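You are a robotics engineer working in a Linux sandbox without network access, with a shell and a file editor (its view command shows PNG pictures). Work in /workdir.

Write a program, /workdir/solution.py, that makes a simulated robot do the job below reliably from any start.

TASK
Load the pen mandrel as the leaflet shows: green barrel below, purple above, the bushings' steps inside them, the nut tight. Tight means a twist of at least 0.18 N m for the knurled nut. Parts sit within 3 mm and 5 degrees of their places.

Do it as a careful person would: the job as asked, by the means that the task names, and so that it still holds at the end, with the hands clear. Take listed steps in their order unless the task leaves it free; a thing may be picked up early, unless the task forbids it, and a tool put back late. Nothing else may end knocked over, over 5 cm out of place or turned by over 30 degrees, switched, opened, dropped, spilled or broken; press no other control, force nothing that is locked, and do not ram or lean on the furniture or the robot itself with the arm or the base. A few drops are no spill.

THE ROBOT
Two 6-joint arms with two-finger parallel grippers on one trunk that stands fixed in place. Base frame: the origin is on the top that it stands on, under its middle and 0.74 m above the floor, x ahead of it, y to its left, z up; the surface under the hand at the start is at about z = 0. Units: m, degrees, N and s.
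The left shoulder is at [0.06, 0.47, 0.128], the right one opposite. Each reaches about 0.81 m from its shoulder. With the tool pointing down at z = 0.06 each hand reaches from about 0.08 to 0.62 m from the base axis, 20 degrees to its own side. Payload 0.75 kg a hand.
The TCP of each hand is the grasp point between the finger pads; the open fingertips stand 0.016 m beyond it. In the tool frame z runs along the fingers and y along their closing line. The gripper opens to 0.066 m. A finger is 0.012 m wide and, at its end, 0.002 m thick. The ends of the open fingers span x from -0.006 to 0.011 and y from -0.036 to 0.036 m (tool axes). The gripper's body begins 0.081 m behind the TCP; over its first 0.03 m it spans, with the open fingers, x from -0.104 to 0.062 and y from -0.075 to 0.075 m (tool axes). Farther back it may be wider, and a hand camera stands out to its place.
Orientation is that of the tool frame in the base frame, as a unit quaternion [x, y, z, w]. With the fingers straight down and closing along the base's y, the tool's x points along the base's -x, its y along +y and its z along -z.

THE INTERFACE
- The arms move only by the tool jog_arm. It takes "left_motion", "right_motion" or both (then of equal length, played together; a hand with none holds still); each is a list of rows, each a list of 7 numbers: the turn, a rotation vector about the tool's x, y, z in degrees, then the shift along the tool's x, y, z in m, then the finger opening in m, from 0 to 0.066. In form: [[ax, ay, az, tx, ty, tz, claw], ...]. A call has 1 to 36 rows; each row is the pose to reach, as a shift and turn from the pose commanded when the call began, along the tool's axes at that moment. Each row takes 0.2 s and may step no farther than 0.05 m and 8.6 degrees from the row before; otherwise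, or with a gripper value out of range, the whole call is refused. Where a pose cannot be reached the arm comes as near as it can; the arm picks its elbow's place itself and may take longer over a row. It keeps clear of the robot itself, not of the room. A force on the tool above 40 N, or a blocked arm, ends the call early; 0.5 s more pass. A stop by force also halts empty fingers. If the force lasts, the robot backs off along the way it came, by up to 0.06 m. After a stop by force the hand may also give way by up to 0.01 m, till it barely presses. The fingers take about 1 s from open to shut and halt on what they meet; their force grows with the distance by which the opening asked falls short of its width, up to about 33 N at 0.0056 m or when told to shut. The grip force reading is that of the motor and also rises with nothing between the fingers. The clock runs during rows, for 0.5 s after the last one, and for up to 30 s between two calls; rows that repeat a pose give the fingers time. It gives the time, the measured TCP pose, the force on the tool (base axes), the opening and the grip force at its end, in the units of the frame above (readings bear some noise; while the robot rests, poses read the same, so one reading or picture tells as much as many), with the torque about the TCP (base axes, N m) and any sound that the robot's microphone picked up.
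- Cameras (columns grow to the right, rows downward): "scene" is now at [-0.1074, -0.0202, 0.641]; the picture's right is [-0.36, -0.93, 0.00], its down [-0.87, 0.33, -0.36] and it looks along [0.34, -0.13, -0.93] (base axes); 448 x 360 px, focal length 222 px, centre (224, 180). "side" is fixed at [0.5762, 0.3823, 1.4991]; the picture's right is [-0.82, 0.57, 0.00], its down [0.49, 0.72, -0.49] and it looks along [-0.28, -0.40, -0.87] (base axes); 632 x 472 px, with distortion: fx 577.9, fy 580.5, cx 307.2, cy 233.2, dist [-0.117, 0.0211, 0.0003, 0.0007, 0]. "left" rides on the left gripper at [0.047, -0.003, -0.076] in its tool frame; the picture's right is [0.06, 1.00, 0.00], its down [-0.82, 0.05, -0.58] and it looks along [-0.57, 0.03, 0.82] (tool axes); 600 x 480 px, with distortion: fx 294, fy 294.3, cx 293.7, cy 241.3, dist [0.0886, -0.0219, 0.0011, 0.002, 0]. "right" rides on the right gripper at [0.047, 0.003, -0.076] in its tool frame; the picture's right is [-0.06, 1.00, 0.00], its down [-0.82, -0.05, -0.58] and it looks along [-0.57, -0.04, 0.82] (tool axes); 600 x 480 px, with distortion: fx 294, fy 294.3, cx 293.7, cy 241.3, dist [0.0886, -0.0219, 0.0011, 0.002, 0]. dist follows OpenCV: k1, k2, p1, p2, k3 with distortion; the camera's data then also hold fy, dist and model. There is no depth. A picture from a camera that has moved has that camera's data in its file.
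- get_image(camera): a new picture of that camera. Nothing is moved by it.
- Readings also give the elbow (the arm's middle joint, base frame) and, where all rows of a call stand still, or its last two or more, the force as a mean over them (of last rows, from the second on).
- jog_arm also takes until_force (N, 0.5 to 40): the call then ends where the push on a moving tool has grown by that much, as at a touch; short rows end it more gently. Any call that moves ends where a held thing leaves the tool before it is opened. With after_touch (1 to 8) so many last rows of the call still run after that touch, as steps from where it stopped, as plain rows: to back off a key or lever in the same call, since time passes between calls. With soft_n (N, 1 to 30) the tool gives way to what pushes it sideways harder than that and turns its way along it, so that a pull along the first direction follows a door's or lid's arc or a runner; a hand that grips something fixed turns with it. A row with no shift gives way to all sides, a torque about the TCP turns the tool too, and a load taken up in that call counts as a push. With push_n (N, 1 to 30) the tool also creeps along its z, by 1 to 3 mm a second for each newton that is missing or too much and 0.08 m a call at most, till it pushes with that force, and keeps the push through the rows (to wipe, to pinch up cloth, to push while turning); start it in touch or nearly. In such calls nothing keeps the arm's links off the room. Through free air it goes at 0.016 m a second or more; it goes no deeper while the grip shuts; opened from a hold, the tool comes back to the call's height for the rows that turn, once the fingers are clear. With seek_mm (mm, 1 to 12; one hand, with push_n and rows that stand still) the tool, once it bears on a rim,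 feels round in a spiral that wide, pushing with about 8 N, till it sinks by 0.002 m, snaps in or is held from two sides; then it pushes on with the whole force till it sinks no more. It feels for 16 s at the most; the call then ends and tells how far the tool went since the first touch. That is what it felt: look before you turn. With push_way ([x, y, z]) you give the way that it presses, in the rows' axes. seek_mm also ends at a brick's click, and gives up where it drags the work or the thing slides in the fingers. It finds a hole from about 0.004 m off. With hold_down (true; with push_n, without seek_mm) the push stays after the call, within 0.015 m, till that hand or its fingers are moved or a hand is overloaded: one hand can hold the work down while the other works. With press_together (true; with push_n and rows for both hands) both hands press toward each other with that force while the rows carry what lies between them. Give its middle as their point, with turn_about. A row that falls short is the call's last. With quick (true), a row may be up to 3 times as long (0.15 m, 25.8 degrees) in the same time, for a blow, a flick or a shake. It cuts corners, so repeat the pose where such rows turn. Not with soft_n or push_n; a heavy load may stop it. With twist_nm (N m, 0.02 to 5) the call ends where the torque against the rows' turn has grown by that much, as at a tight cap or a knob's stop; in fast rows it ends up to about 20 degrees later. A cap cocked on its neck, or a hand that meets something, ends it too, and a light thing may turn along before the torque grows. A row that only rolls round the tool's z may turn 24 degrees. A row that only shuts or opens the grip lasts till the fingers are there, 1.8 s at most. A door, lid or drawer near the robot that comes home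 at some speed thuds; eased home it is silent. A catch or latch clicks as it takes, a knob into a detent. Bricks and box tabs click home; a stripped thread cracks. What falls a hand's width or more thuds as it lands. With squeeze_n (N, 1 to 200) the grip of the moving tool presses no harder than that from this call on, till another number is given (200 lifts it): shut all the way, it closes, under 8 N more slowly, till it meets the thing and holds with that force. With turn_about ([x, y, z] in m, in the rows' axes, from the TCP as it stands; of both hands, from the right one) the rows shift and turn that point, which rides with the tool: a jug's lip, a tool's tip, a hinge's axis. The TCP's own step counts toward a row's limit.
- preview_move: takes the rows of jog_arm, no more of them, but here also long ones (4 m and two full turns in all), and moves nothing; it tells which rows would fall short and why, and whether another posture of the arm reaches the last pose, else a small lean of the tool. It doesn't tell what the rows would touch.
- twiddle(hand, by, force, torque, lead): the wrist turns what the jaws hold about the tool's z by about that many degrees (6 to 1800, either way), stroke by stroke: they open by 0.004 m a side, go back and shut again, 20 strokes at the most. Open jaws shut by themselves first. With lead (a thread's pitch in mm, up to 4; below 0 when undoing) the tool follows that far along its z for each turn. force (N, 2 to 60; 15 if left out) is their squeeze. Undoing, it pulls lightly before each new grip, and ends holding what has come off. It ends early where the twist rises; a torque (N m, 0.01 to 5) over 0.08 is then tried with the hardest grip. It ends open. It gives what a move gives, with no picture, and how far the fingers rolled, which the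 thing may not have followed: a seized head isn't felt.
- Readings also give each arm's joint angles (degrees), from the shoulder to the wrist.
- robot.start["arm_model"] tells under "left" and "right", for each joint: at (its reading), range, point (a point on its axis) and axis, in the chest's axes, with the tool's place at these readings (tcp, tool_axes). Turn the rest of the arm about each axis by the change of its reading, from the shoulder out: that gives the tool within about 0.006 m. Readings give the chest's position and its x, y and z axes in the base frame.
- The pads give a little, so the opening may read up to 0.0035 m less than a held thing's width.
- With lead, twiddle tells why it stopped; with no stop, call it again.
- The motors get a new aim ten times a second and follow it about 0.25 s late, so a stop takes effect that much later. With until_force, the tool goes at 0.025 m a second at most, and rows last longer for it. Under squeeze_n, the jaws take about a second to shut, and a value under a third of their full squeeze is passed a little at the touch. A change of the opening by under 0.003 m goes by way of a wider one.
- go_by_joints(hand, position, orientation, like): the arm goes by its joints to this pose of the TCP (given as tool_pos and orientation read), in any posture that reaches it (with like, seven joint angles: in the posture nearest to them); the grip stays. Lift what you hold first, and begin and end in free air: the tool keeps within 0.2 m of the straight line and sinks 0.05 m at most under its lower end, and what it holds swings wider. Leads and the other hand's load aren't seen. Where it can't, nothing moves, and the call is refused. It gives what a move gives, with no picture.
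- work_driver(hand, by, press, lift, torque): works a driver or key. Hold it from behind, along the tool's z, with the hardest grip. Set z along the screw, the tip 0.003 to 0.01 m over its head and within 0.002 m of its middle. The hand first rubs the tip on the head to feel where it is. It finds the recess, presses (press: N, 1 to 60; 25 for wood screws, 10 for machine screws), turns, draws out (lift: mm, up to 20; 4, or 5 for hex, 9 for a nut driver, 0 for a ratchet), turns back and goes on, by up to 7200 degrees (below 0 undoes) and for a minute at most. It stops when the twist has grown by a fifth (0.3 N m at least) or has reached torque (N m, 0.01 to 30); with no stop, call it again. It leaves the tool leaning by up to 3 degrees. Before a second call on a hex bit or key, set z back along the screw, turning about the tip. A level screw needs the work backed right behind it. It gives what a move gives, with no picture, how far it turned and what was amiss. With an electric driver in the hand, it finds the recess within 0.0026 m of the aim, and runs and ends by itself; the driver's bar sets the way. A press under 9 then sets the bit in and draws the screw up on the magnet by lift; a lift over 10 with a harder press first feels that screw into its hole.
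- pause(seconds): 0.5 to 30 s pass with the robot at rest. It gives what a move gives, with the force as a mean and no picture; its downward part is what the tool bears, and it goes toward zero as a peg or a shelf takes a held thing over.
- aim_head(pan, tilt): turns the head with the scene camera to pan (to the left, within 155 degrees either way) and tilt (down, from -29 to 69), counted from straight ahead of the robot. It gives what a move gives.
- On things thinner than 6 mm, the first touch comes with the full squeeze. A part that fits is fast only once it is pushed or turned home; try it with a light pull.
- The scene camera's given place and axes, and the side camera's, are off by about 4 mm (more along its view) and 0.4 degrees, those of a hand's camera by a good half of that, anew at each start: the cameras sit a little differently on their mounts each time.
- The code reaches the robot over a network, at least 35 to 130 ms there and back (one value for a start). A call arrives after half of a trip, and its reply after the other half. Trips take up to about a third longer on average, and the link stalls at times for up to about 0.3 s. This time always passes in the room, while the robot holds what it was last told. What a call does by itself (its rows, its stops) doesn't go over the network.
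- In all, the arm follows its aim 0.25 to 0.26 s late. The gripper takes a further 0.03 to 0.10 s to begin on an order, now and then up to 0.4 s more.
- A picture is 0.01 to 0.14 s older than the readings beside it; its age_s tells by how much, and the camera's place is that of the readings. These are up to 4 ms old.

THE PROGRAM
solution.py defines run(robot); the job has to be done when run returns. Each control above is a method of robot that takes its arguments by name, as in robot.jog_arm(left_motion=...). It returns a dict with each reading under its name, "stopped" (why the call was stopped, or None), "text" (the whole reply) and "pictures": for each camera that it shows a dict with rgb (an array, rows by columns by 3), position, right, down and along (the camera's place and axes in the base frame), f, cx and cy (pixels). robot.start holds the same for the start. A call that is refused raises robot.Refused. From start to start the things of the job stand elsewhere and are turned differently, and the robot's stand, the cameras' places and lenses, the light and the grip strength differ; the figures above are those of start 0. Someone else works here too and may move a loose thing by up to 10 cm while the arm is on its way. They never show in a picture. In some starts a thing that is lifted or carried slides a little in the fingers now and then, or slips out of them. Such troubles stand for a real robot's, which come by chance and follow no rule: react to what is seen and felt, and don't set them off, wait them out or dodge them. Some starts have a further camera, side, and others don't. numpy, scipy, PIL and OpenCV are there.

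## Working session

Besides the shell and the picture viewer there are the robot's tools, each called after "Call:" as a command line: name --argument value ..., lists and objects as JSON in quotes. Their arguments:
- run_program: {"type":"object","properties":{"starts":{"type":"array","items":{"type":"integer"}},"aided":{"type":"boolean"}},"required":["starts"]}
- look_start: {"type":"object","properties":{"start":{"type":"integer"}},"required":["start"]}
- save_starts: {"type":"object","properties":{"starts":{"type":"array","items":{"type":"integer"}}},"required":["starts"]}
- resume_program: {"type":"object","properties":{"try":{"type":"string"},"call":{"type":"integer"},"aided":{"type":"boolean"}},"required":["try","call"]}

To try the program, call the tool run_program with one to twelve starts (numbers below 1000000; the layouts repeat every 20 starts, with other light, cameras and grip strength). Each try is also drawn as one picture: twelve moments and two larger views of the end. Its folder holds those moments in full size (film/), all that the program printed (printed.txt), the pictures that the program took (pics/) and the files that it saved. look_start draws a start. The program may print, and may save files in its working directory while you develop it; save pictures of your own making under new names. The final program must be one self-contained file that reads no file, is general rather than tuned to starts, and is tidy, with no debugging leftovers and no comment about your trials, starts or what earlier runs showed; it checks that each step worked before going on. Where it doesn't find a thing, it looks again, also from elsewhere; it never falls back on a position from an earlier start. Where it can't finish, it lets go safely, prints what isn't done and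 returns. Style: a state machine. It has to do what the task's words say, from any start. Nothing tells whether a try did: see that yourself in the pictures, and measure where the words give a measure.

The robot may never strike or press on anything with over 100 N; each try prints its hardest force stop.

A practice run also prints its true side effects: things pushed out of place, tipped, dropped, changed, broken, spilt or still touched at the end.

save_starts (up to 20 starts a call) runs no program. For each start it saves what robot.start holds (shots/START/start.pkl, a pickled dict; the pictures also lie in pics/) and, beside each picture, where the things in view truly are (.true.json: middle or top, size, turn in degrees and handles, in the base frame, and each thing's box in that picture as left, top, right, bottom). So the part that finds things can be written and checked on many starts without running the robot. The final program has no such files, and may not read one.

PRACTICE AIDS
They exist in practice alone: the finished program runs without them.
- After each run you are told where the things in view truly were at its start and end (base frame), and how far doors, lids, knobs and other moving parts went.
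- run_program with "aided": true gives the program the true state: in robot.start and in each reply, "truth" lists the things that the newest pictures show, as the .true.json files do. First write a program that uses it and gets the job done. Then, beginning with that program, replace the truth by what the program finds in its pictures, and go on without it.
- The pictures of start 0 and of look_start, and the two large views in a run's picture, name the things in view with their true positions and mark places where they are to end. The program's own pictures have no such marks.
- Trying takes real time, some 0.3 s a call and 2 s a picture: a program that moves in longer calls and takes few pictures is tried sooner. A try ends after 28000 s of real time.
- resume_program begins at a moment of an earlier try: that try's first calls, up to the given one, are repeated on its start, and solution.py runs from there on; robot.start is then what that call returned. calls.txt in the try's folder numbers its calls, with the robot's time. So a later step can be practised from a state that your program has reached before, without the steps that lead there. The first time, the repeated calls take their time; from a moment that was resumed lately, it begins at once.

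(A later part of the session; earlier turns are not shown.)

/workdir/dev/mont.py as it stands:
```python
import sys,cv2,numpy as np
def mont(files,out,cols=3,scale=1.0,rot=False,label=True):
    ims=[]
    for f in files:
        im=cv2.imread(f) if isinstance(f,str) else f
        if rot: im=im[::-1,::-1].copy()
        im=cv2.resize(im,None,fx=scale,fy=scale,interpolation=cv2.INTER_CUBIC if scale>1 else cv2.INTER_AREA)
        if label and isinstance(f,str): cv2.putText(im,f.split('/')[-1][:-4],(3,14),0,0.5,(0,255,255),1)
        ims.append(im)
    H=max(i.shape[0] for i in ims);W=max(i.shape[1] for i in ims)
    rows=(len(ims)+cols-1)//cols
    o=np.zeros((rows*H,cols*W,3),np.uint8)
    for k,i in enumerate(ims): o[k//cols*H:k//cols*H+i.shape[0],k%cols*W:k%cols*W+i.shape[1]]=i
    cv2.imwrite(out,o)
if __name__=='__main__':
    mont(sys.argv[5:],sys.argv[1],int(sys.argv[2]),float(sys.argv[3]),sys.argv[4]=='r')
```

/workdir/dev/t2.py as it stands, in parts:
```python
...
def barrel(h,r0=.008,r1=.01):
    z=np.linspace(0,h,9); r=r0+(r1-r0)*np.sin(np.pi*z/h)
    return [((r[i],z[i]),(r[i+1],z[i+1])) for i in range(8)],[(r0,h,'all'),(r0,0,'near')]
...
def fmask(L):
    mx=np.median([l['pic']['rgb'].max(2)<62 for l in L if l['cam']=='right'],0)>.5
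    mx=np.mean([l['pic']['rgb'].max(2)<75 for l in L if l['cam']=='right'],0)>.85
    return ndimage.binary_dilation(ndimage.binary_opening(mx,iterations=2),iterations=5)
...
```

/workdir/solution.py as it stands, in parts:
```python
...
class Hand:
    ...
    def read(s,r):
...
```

```bash
cd /workdir
cat > dev/t7.py <<'E'
import sys; sys.path.insert(0,'/workdir/dev')
from mont import *
def crop(f,cx,cy,w=55,h=55,sc=4):
    im=cv2.imread('/workdir/runs/'+f)[::-1,::-1]; im=im[max(cy-h,0):cy+h,max(cx-w,0):cx+w]
    im=(255*(im/255.)**.7).astype(np.uint8)
    return cv2.resize(im,None,fx=sc,fy=sc,interpolation=cv2.INTER_CUBIC)
ims=[crop('003_start0/db5.png',142,375),crop('003_start0/db5.png',315,420),crop('003_start0/tip2.png',252,365),crop('003_start0/nut1.png',305,368),
crop('006_start0/spA_low_r.png',312,285),crop('006_start0/dbl_low_r.png',310,285),crop('006_start0/nut_hover_r.png',310,340),crop('006_start0/green_low_r.png',312,390),
crop('006_start0/spA_hover_r.png',312,350),crop('006_start0/dbl_hover_r.png',312,330),crop('006_start0/purple_hover_r.png',312,350),crop('006_start0/spB_hover_r.png',312,350)]
mont(ims,'/workdir/view/a.png',4)
E
python3 dev/t7.py; R=runs/006_start0; python3 dev/mont.py view/b.png 3 1 r $R/nut_pre.png $R/dbl_open_r.png $R/ebA_pre.png
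```

```text
(no output)
```

View /workdir/view/a.png

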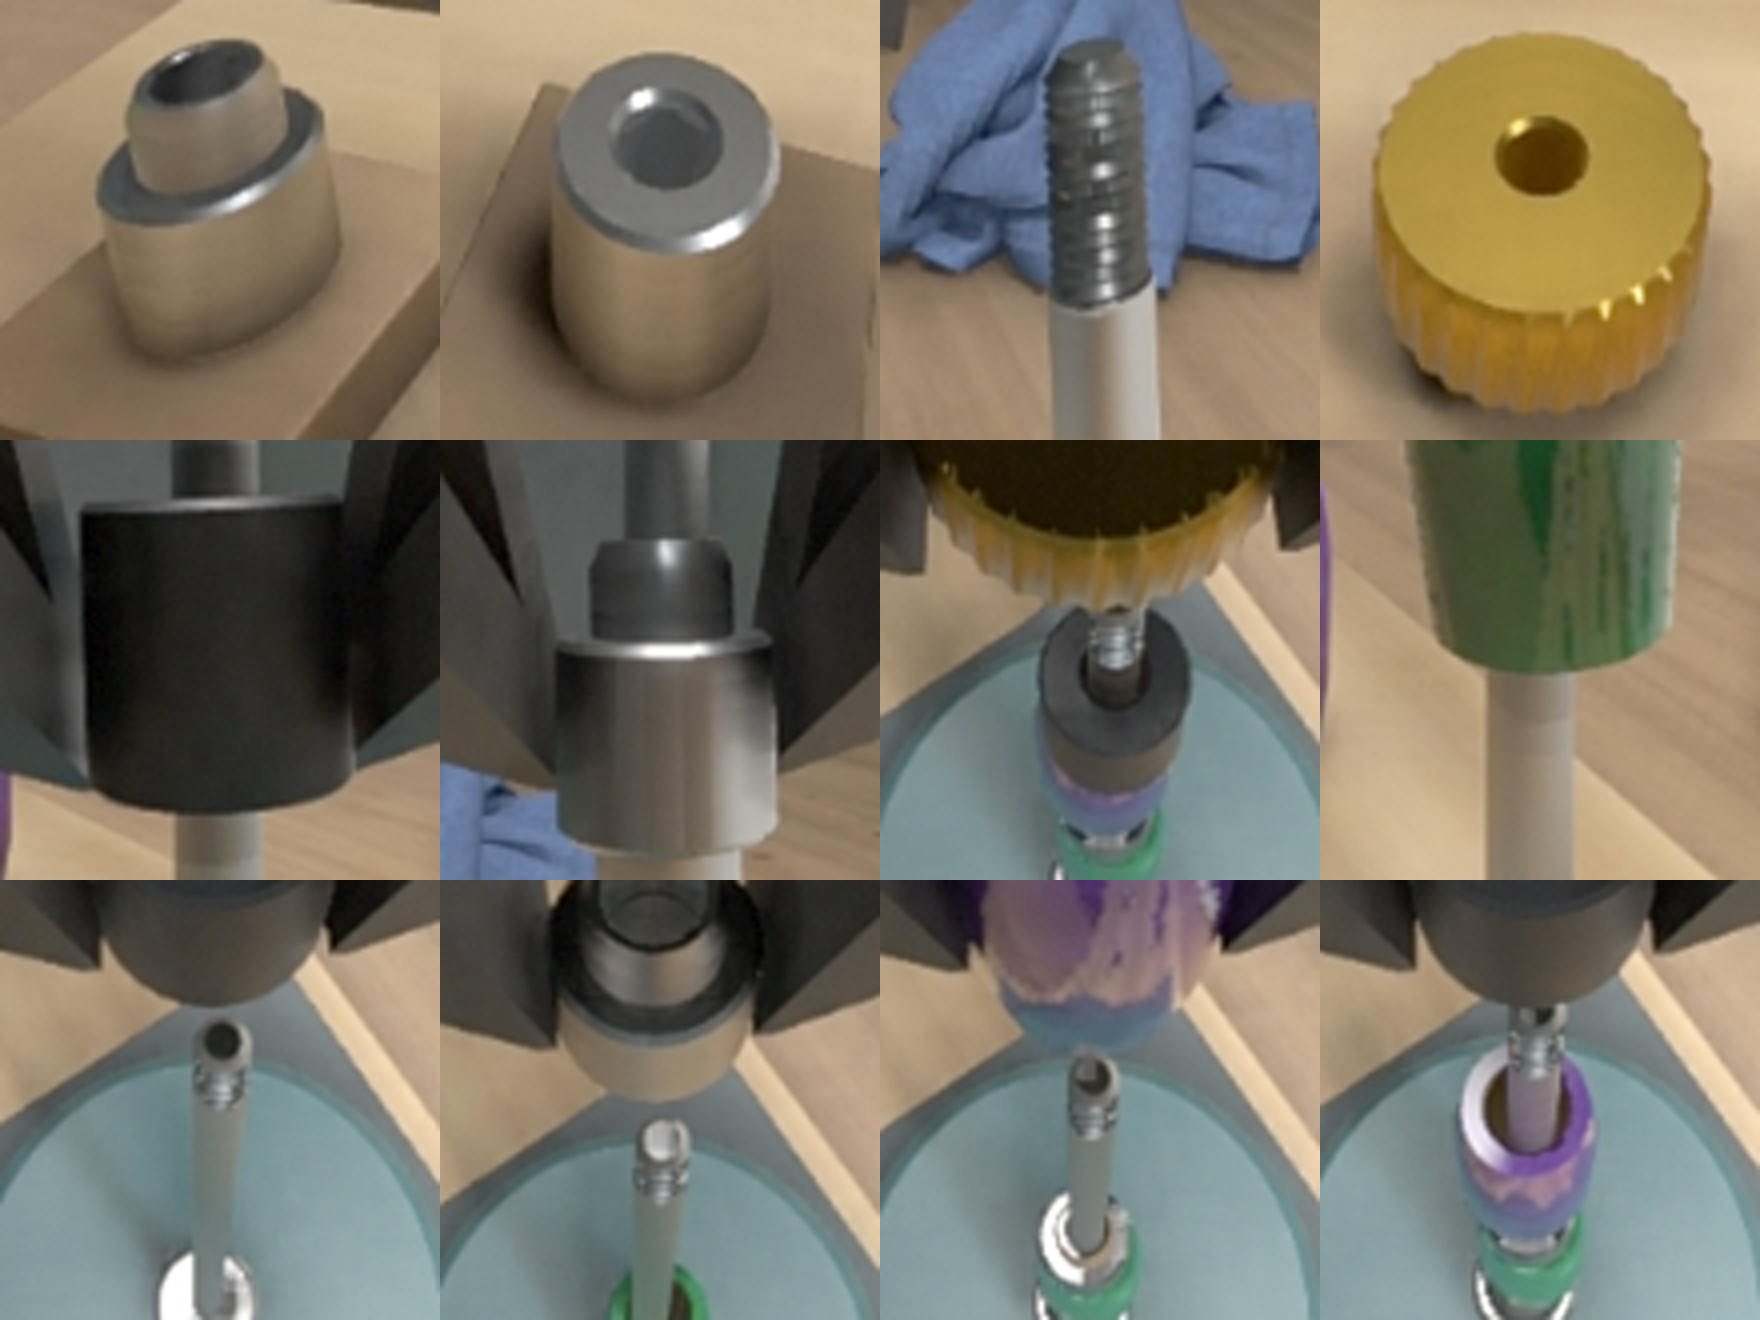

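View /workdir/view/b.png

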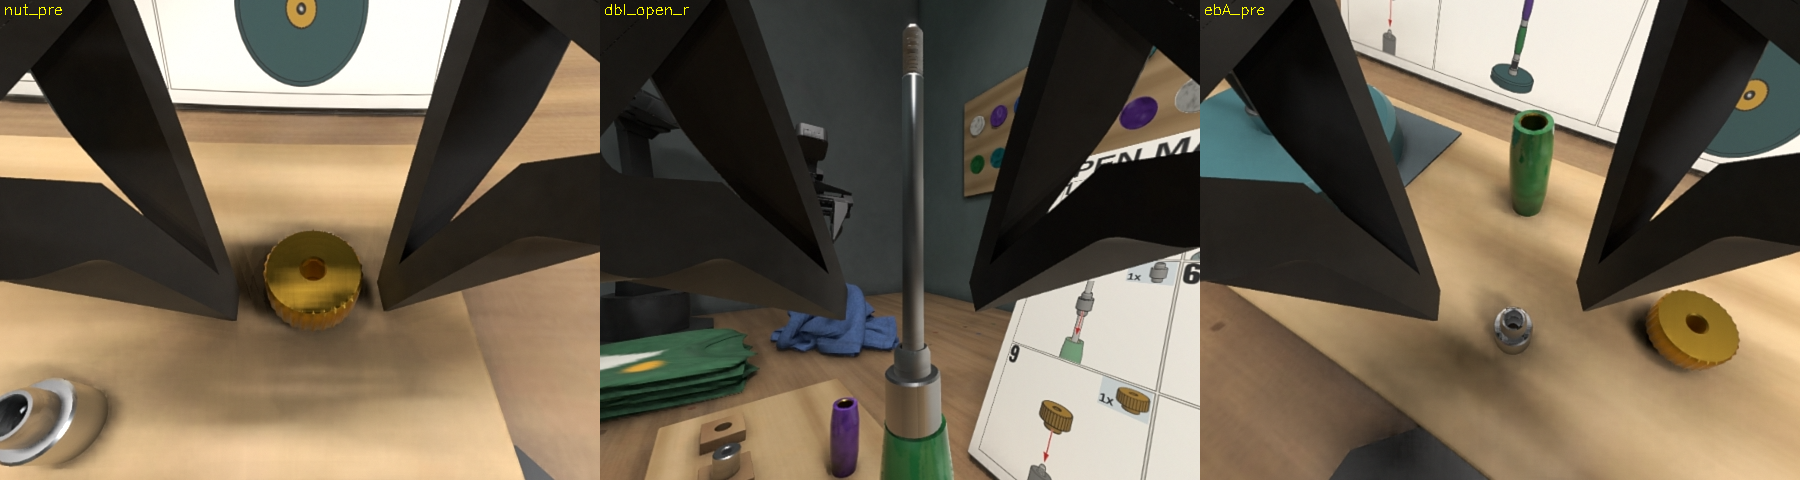

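```bash
cd /workdir
mkdir -p src; cat > src/a_geometry.py <<'E'
"""Loads a pen mandrel with the right arm.

The arm's readings are first corrected against the hand camera. Then each part is found, picked up,
threaded on the rod, carried down to its seat and checked, and last the nut is screwed tight.
"""
from dataclasses import dataclass, field

import cv2
import numpy as np
from scipy import ndimage
from scipy.optimize import least_squares
from scipy.spatial.transform import Rotation

UP = np.array([0.0, 0.0, 1.0])
MM = 0.001


# ---------------------------------------------------------------- geometry

def unit(v):
    return v / (np.linalg.norm(v, axis=-1, keepdims=True) + 1e-12)


def turn(rotvec):
    return Rotation.from_rotvec(rotvec).as_matrix()


def rotvec(matrix):
    return Rotation.from_matrix(matrix).as_rotvec()


def heading(yaw):
    return np.array([np.cos(np.radians(yaw)), np.sin(np.radians(yaw)), 0.0])


def bearing(v):
    return float(np.degrees(np.arctan2(v[1], v[0])))


def angle(a, b):
    return float(np.degrees(np.arccos(np.clip(unit(a) @ unit(b), -1, 1))))


def at_height(p, z):
    return np.array([p[0], p[1], z])


def tool_axes(yaw, lean=0.0):
    """The tool pointing down with its camera looking toward yaw; lean swings the fingers that way."""
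    return Rotation.from_euler("ZY", [yaw, 180 - lean], degrees=True).as_matrix()


def line(a, b, count):
    """Points along an edge, each row with the edge's direction: [x, y, z, dx, dy, dz]."""
    a, b = np.asarray(a, float), np.asarray(b, float)
    share = (np.arange(count)[:, None] + 0.5) / count
    return np.hstack([a + (b - a) * share, np.tile(unit(b - a), (count, 1))])


def slab_edges(middle, yaw, length, width, bottom, top, eye, pitch):
    """The edges of a flat box that can be seen from eye."""
    along, across = heading(yaw) * length / 2, heading(yaw + 90) * width / 2
    edges = []
    for out, half in ((along, across), (across, -along), (-along, -across), (-across, along)):
        faces_eye = (eye - middle - out) @ out > 0
        heights = [top] if not faces_eye else [bottom] if top - bottom < 4 * MM else [bottom, top]
        for z in heights:
            mid = at_height(middle, z) + out
            edges.append(line(mid - half, mid + half, int(2 * np.linalg.norm(half) / pitch)))
    return np.vstack(edges)


class Body:
    """A turned shape, given in mm: outline (radius, height) from foot to top, sharp rims, and bore."""

    def __init__(self, outline, rims, bore=0.0, pitch=1.5):
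        self.radii, self.heights = np.array(outline, float).T * MM
        self.rims = np.array(rims, float).reshape(-1, 2) * MM
        self.bore, self.pitch = bore * MM, pitch * MM
        self.length, self.radius = self.heights[-1], self.radii.max()

    def hides(self, points, foot, axis, eye):
        """Which of the points lie behind this body."""
        steps = np.geomspace(0.7 * MM, 0.22, 48)[:, None, None]
        steps = np.minimum(steps, np.linalg.norm(eye - points, axis=1)[:, None])
        probes = points + steps * unit(eye - points) - foot
        height = probes @ axis
        radius = np.linalg.norm(probes - height[..., None] * axis, axis=-1)
        skin = 0.15 * MM
        inside = ((height > skin) & (height < self.length - skin) & (radius > self.bore)
                  & (radius < np.interp(height, self.heights, self.radii) - skin))
        return inside.any(axis=0)

    def edges(self, foot, axis, eye):
        """The silhouette and the rims that can be seen from eye."""
        eye_height = (eye - foot) @ axis
        near = eye - foot - eye_height * axis
        distance, near = np.linalg.norm(near) + 1e-9, unit(near)
        side = np.cross(axis, near)
        edges = []
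        for r0, r1, h0, h1 in zip(self.radii, self.radii[1:], self.heights, self.heights[1:]):
            count = int((h1 - h0) / self.pitch)
            if not count:
                continue
            slope = (r1 - r0) / (h1 - h0)
            h = h0 + (h1 - h0) * (np.arange(count)[:, None] + 0.5) / count
            r = r0 + slope * (h - h0)
            cos = (r + slope * (eye_height - h)) / distance
            for sign in (-1, 1):
                out = cos * near + sign * np.sqrt(np.maximum(1 - cos ** 2, 0)) * side
                rows = np.hstack([foot + r * out + h * axis, unit(axis + slope * out)])
                edges.append(rows[np.abs(cos[:, 0]) < 0.97])
        for r, h in self.rims:
            count = max(12, int(2 * np.pi * r / self.pitch))
            a = 2 * np.pi * (np.arange(count)[:, None] + 0.5) / count
            out = np.cos(a) * near + np.sin(a) * side
            edges.append(np.hstack([foot + r * out + h * axis, np.cross(axis, out)]))
        edges = np.vstack(edges)
        return edges[~self.hides(edges[:, :3], foot, axis, eye)]
E
cat > src/c_picture.py <<'E'


# ---------------------------------------------------------------- pictures

class Picture:
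    """A picture with its lens and its camera's pose, and the search for a model's edges in it."""

    def __init__(self, data):
        self.rgb = data["rgb"]
        self.eye = np.array(data["position"], float)
        self.axes = Rotation.from_matrix(np.array([data["right"], data["down"], data["along"]]).T).as_matrix()
        self.focal = np.array([data["f"], data.get("fy", data["f"])])
        self.centre = np.array([data["cx"], data["cy"]])
        self.dist = np.array(data.get("dist", np.zeros(5)), float)
        self.size = np.array(self.rgb.shape[1::-1])
        self.tone = cv2.GaussianBlur(16 * np.sqrt(self.rgb.astype(np.float32) + 4), (0, 0), 0.7)
        self.blocked = np.zeros(self.rgb.shape[:2], bool)

    def project(self, points):
        local = (points - self.eye) @ self.axes
        depth = np.maximum(local[..., 2], MM)
        x, y = local[..., 0] / depth, local[..., 1] / depth
        k1, k2, p1, p2, k3 = self.dist
        r2 = np.minimum(x * x + y * y, 2.5)
        gain = 1 + r2 * (k1 + r2 * (k2 + r2 * k3))
        u = x * gain + 2 * p1 * x * y + p2 * (r2 + 2 * np.minimum(x * x, 2.5))
        v = y * gain + 2 * p2 * x * y + p1 * (r2 + 2 * np.minimum(y * y, 2.5))
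        return np.clip(np.stack([u, v], axis=-1) * self.focal + self.centre, -3000, 3000)

    def on_plane(self, pixel, z):
        """Where the ray through a pixel meets the level plane at z; None if it never does."""
        matrix = np.array([[self.focal[0], 0, self.centre[0]], [0, self.focal[1], self.centre[1]], [0, 0, 1]])
        ideal = cv2.undistortPoints(np.array([[pixel]], float), matrix, self.dist).ravel()
        ray = self.axes @ np.append(ideal, 1)
        return self.eye + ray * (z - self.eye[2]) / ray[2] if ray[2] < -0.05 else None

    def shows(self, pixels):
        inside = ((pixels > 2) & (pixels < self.size - 3)).all(axis=-1)
        index = np.clip(pixels, 0, self.size - 1).astype(int)
        return inside & ~self.blocked[index[..., 1], index[..., 0]]

    @staticmethod
    def sample(image, pixels):
        flat = pixels.reshape(-1, pixels.shape[-2], 2).astype(np.float32)
        values = cv2.remap(image, flat[..., 0], flat[..., 1], cv2.INTER_LINEAR, borderMode=cv2.BORDER_REPLICATE)
        return values.reshape(pixels.shape[:-1] + image.shape[2:])

    def trace(self, edges):
        """The pixels of edge points, and the unit normals there."""
        pixels = self.project(edges[..., :3])
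        along = unit(self.project(edges[..., :3] + 1e-4 * edges[..., 3:]) - pixels)
        return pixels, np.stack([-along[..., 1], along[..., 0]], axis=-1)

    def support(self, edges, width=1.0):
        """How well each set of edge points lies on edges of the picture that run the same way, 0 to 1."""
        pixels, normals = self.trace(edges)
        along = normals[..., ::-1] * [1, -1]
        across, lengthwise = (np.linalg.norm(self.sample(self.tone, pixels + width * way)
                                             - self.sample(self.tone, pixels - width * way), axis=-1)
                              for way in (normals, along))
        step = np.maximum(across - lengthwise - 1.5 * width, 0)
        shown = self.shows(pixels)
        return (step / (step + 10) * shown).sum(axis=-1) / np.maximum(shown.sum(axis=-1), 0.4 * shown.shape[-1])

    def match(self, edges, reach):
        """For each edge point the picture's edge within reach pixels: its place, normal and weight."""
        pixels, normals = self.trace(edges)
        offsets = np.arange(-reach - 1, reach + 1.01, 0.5)
        probes = pixels[:, None] + offsets[:, None] * normals[:, None]
        along = (normals[:, ::-1] * [1, -1])[:, None]
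        tone = sum(self.sample(self.tone, probes + k * along) for k in (-1, 0, 1)) / 3
        slope = np.linalg.norm(tone[:, 2:] - tone[:, :-2], axis=2)
        before, here, after = slope[:, :-2], slope[:, 1:-1], slope[:, 2:]
        offsets = offsets[2:-2]
        merit = np.minimum(here, 25) * np.exp(-(offsets / reach) ** 2) * ((here >= before) & (here >= after))
        best = np.arange(len(edges)), merit.argmax(axis=1)
        bend = np.minimum(before[best] - 2 * here[best] + after[best], -1e-6)
        offset = offsets[best[1]] + np.clip(0.25 * (before[best] - after[best]) / bend, -0.25, 0.25)
        weight = np.clip((here[best] - 2) / 8, 0, 1) * (merit[best] > 0) * self.shows(pixels)
        return pixels + offset[:, None] * normals, normals, weight

    def misfit(self, edges, matches):
        targets, normals, weight = matches
        return ((self.project(edges[:, :3]) - targets) * normals).sum(axis=1) * weight
E
cat > dev/dbg.py <<'E'
import sys,glob,pickle
sys.path.insert(0,'/workdir/dev')
src=''.join(open(f).read() for f in sorted(glob.glob('/workdir/src/*.py')))
exec(compile(src,'src','exec'),globals())
from mont import mont
np.set_printoptions(precision=4, suppress=True, linewidth=200)
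def overlay(pic,edges,sc=1,around=None,half=60,col=(0,0,255),im=None,flip=True):
    if im is None:
        im=cv2.resize((255*(pic.rgb[...,::-1]/255.)**.75).astype(np.uint8),None,fx=sc,fy=sc,interpolation=cv2.INTER_CUBIC)
    uv=pic.project(edges[:,:3]); ok=pic.shows(uv)
    for u in (uv[ok]+.5)*sc-.5: cv2.circle(im,(int(round(u[0]*16)),int(round(u[1]*16))),10 if sc<2 else 16,col,-1,cv2.LINE_AA,4)
    if around is not None:
        c=(np.clip(pic.project(around),half,pic.size-half)*sc).astype(int); h=half*sc
        im=im[c[1]-h:c[1]+h,c[0]-h:c[0]+h]
    return im[::-1,::-1].copy() if flip else im
E
cat > dev/t8.py <<'E'
from dbg import *
import vis,t2
D=[d for d in pickle.load(open('/workdir/dev/fit0.pkl','rb')) if d['g']>.58*d['n'] and d['g']>45]
mask=t2.fmask([d['l'] for d in D])
P=[]
for d in D:
    p=Picture(d['l']['pic']); p.blocked=mask; p.axes=d['R']; p.eye=d['t']; p.name=d['l']['name']; P.append(p)
def barrel(h,r0,r1,ri):
    z=np.linspace(0,h,7); return Body([(r0+(r1-r0)*(1-(2*a/h-1)**2),a) for a in z],[(r0,0),(r0,h),(ri,h)],ri)
names='disc_r disc_h ch_r ch_h col_r col_h rod_r mat b_r0 b_r1 b_ri nut_r nut_boss nut_hole step_r step_top sp_hole'.split()
v=np.array([60,19,57,22,11,34,3.1,140,7.8,10,5.1,13.5,6,3.6,4.9,4.2,4.])
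def things(v):
    d=dict(zip(names,v))
    stand=Body([(d['disc_r'],0),(d['disc_r'],d['disc_h']),(d['ch_r'],d['ch_h']),(d['col_r'],d['ch_h']+.01),(d['col_r'],d['col_h']),(d['rod_r'],d['col_h']+.01),(d['rod_r'],219.7),(1.9,221)],
       [(d['disc_r'],0),(d['disc_r'],d['disc_h']),(d['ch_r'],d['ch_h']),(d['col_r'],d['ch_h']),(d['col_r'],d['col_h'])],0,4)
    sp=Body([(9,0),(9,20)],[(9,0),(9,20),(d['sp_hole'],20)],3.2)
    eb=Body([(7.5,0),(7.5,14),(d['step_r'],14.01),(d['step_r'],19),(d['step_top'],21)],[(7.5,0),(7.5,14),(d['step_top'],21)],3.2)
    nut=Body([(8,0),(8,d['nut_boss']),(d['nut_r'],d['nut_boss']+.01),(d['nut_r'],18)],[(d['nut_r'],d['nut_boss']),(d['nut_r'],18),(d['nut_hole'],18)],3)
    ebd=Body([(7.5,0),(7.5,14)],[(7.5,0),(7.5,14),(d['sp_hole'],14)],3.2)
    return [(stand,(.2,-.23,.016)),(sp,(.165,-.34,.014)),(sp,(.165,-.12,.014)),(eb,(.165,-.4,.014)),(eb,(.165,0,.023)),(ebd,(.165,-.06,.023)),(nut,(.2,-.46,.014)),(barrel(54,d['b_r0'],d['b_r1'],d['b_ri']),(.235,-.37,.014)),(barrel(44,d['b_r0'],d['b_r1'],d['b_ri']),(.235,-.09,.014))]
def model(v,eye):
    T=things(v); M=np.array([.2,-.23,0])
    E=np.vstack([slab_edges(M,90,.56,.16,0,.014,eye,.01),slab_edges(M,90,v[7]*MM,v[7]*MM,.014,.016,eye,.004)])
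    E=E[~T[0][0].hides(E[:,:3],np.array(T[0][1]),UP,eye)]
    return np.vstack([E]+[b.edges(np.array(f),UP,eye) for b,f in T])
def refit(p):
    for reach in (3,2,2):
        E=model(v,p.eye); m=p.match(E,reach); R0,t0=p.axes,p.eye
        def f(x):
            p.axes=turn(x[:3])@R0; p.eye=t0+x[3:]; return np.r_[p.misfit(E,m),x[:3]*10,x[3:]*50]
        f(least_squares(f,np.zeros(6),loss='cauchy',f_scale=.5).x)
def total(v): return np.mean([p.support(model(v,p.eye),.7) for p in P])
def tot2(v):
    s=0
    for p in P:
        E=model(v,p.eye); n=p.shows(p.project(E[:,:3])).sum(); s+=p.support(E,.7)*max(n,.4*len(E))
    return s
from scipy.spatial import cKDTree
for it in range(3):
    for p in P: refit(p)
    for k in range(len(v)):
        # residual of the points that this parameter moves
        num=[];
        for p in P:
            E=model(v,p.eye); w=v.copy(); w[k]+=.02; F=model(w,p.eye)
            dist,j=cKDTree(F[:,:3]).query(E[:,:3]); mv=(dist>4e-6)&(dist<5e-5)
            if not mv.any(): continue
            E=E[mv]; F=F[j[mv]]; m=p.match(E,3); r=p.misfit(E,m); J=(p.misfit(F,m)-r)/.02; num.append(np.c_[r,J])
        r,J=np.vstack(num).T
        v[k]+=least_squares(lambda x:r+J*x,[0.],loss='cauchy',f_scale=.5).x[0]
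    print(dict(zip(names,v.round(2).tolist())))
by={p.name:p for p in P}
ims=[overlay(by[n],model(v,by[n].eye),3,np.array(c),75) for n,c in [('st0',(.185,-.26,.03)),('st0',(.2,-.23,.05)),('top1',(.2,-.23,.1)),('gr1',(.235,-.37,.045)),('nut1',(.2,-.46,.02)),('db5',(.165,0,.025)),('db5',(.165,-.06,.025)),('eb1',(.165,-.4,.025))]]
mont(ims,'/workdir/view/a.png',4)
E
cd dev; time python3 t8.py
```

```text
{'disc_r': 59.92, 'disc_h': 18.71, 'ch_r': 55.9, 'ch_h': 22.42, 'col_r': 10.98, 'col_h': 33.95, 'rod_r': 3.08, 'mat': 140.16, 'b_r0': 8.39, 'b_r1': 10.03, 'b_ri': 5.37, 'nut_r': 13.53, 'nut_boss': 5.68, 'nut_hole': 3.78, 'step_r': 5.22, 'step_top': 3.75, 'sp_hole': 3.84}
{'disc_r': 59.9, 'disc_h': 18.51, 'ch_r': 55.72, 'ch_h': 22.37, 'col_r': 11.07, 'col_h': 33.68, 'rod_r': 3.07, 'mat': 140.13, 'b_r0': 8.62, 'b_r1': 10.05, 'b_ri': 5.5, 'nut_r': 13.52, 'nut_boss': 5.54, 'nut_hole': 3.81, 'step_r': 5.28, 'step_top': 3.49, 'sp_hole': 3.86}Traceback (most recent call last):
  File "/workdir/dev/t8.py", line 49, in <module>
    r,J=np.vstack(num).T
        ~~~~~~~~~^^^^^
    return _nx.concatenate(arrs, 0, dtype=dtype, casting=casting)
           ~~~~~~~~~~~~~~~^^^^^^^^^^^^^^^^^^^^^^^^^^^^^^^^^^^^^^^
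ValueError: need at least one array to concatenate

real	2m19.134s
user	2m17.714s
sys	0m0.741s
```

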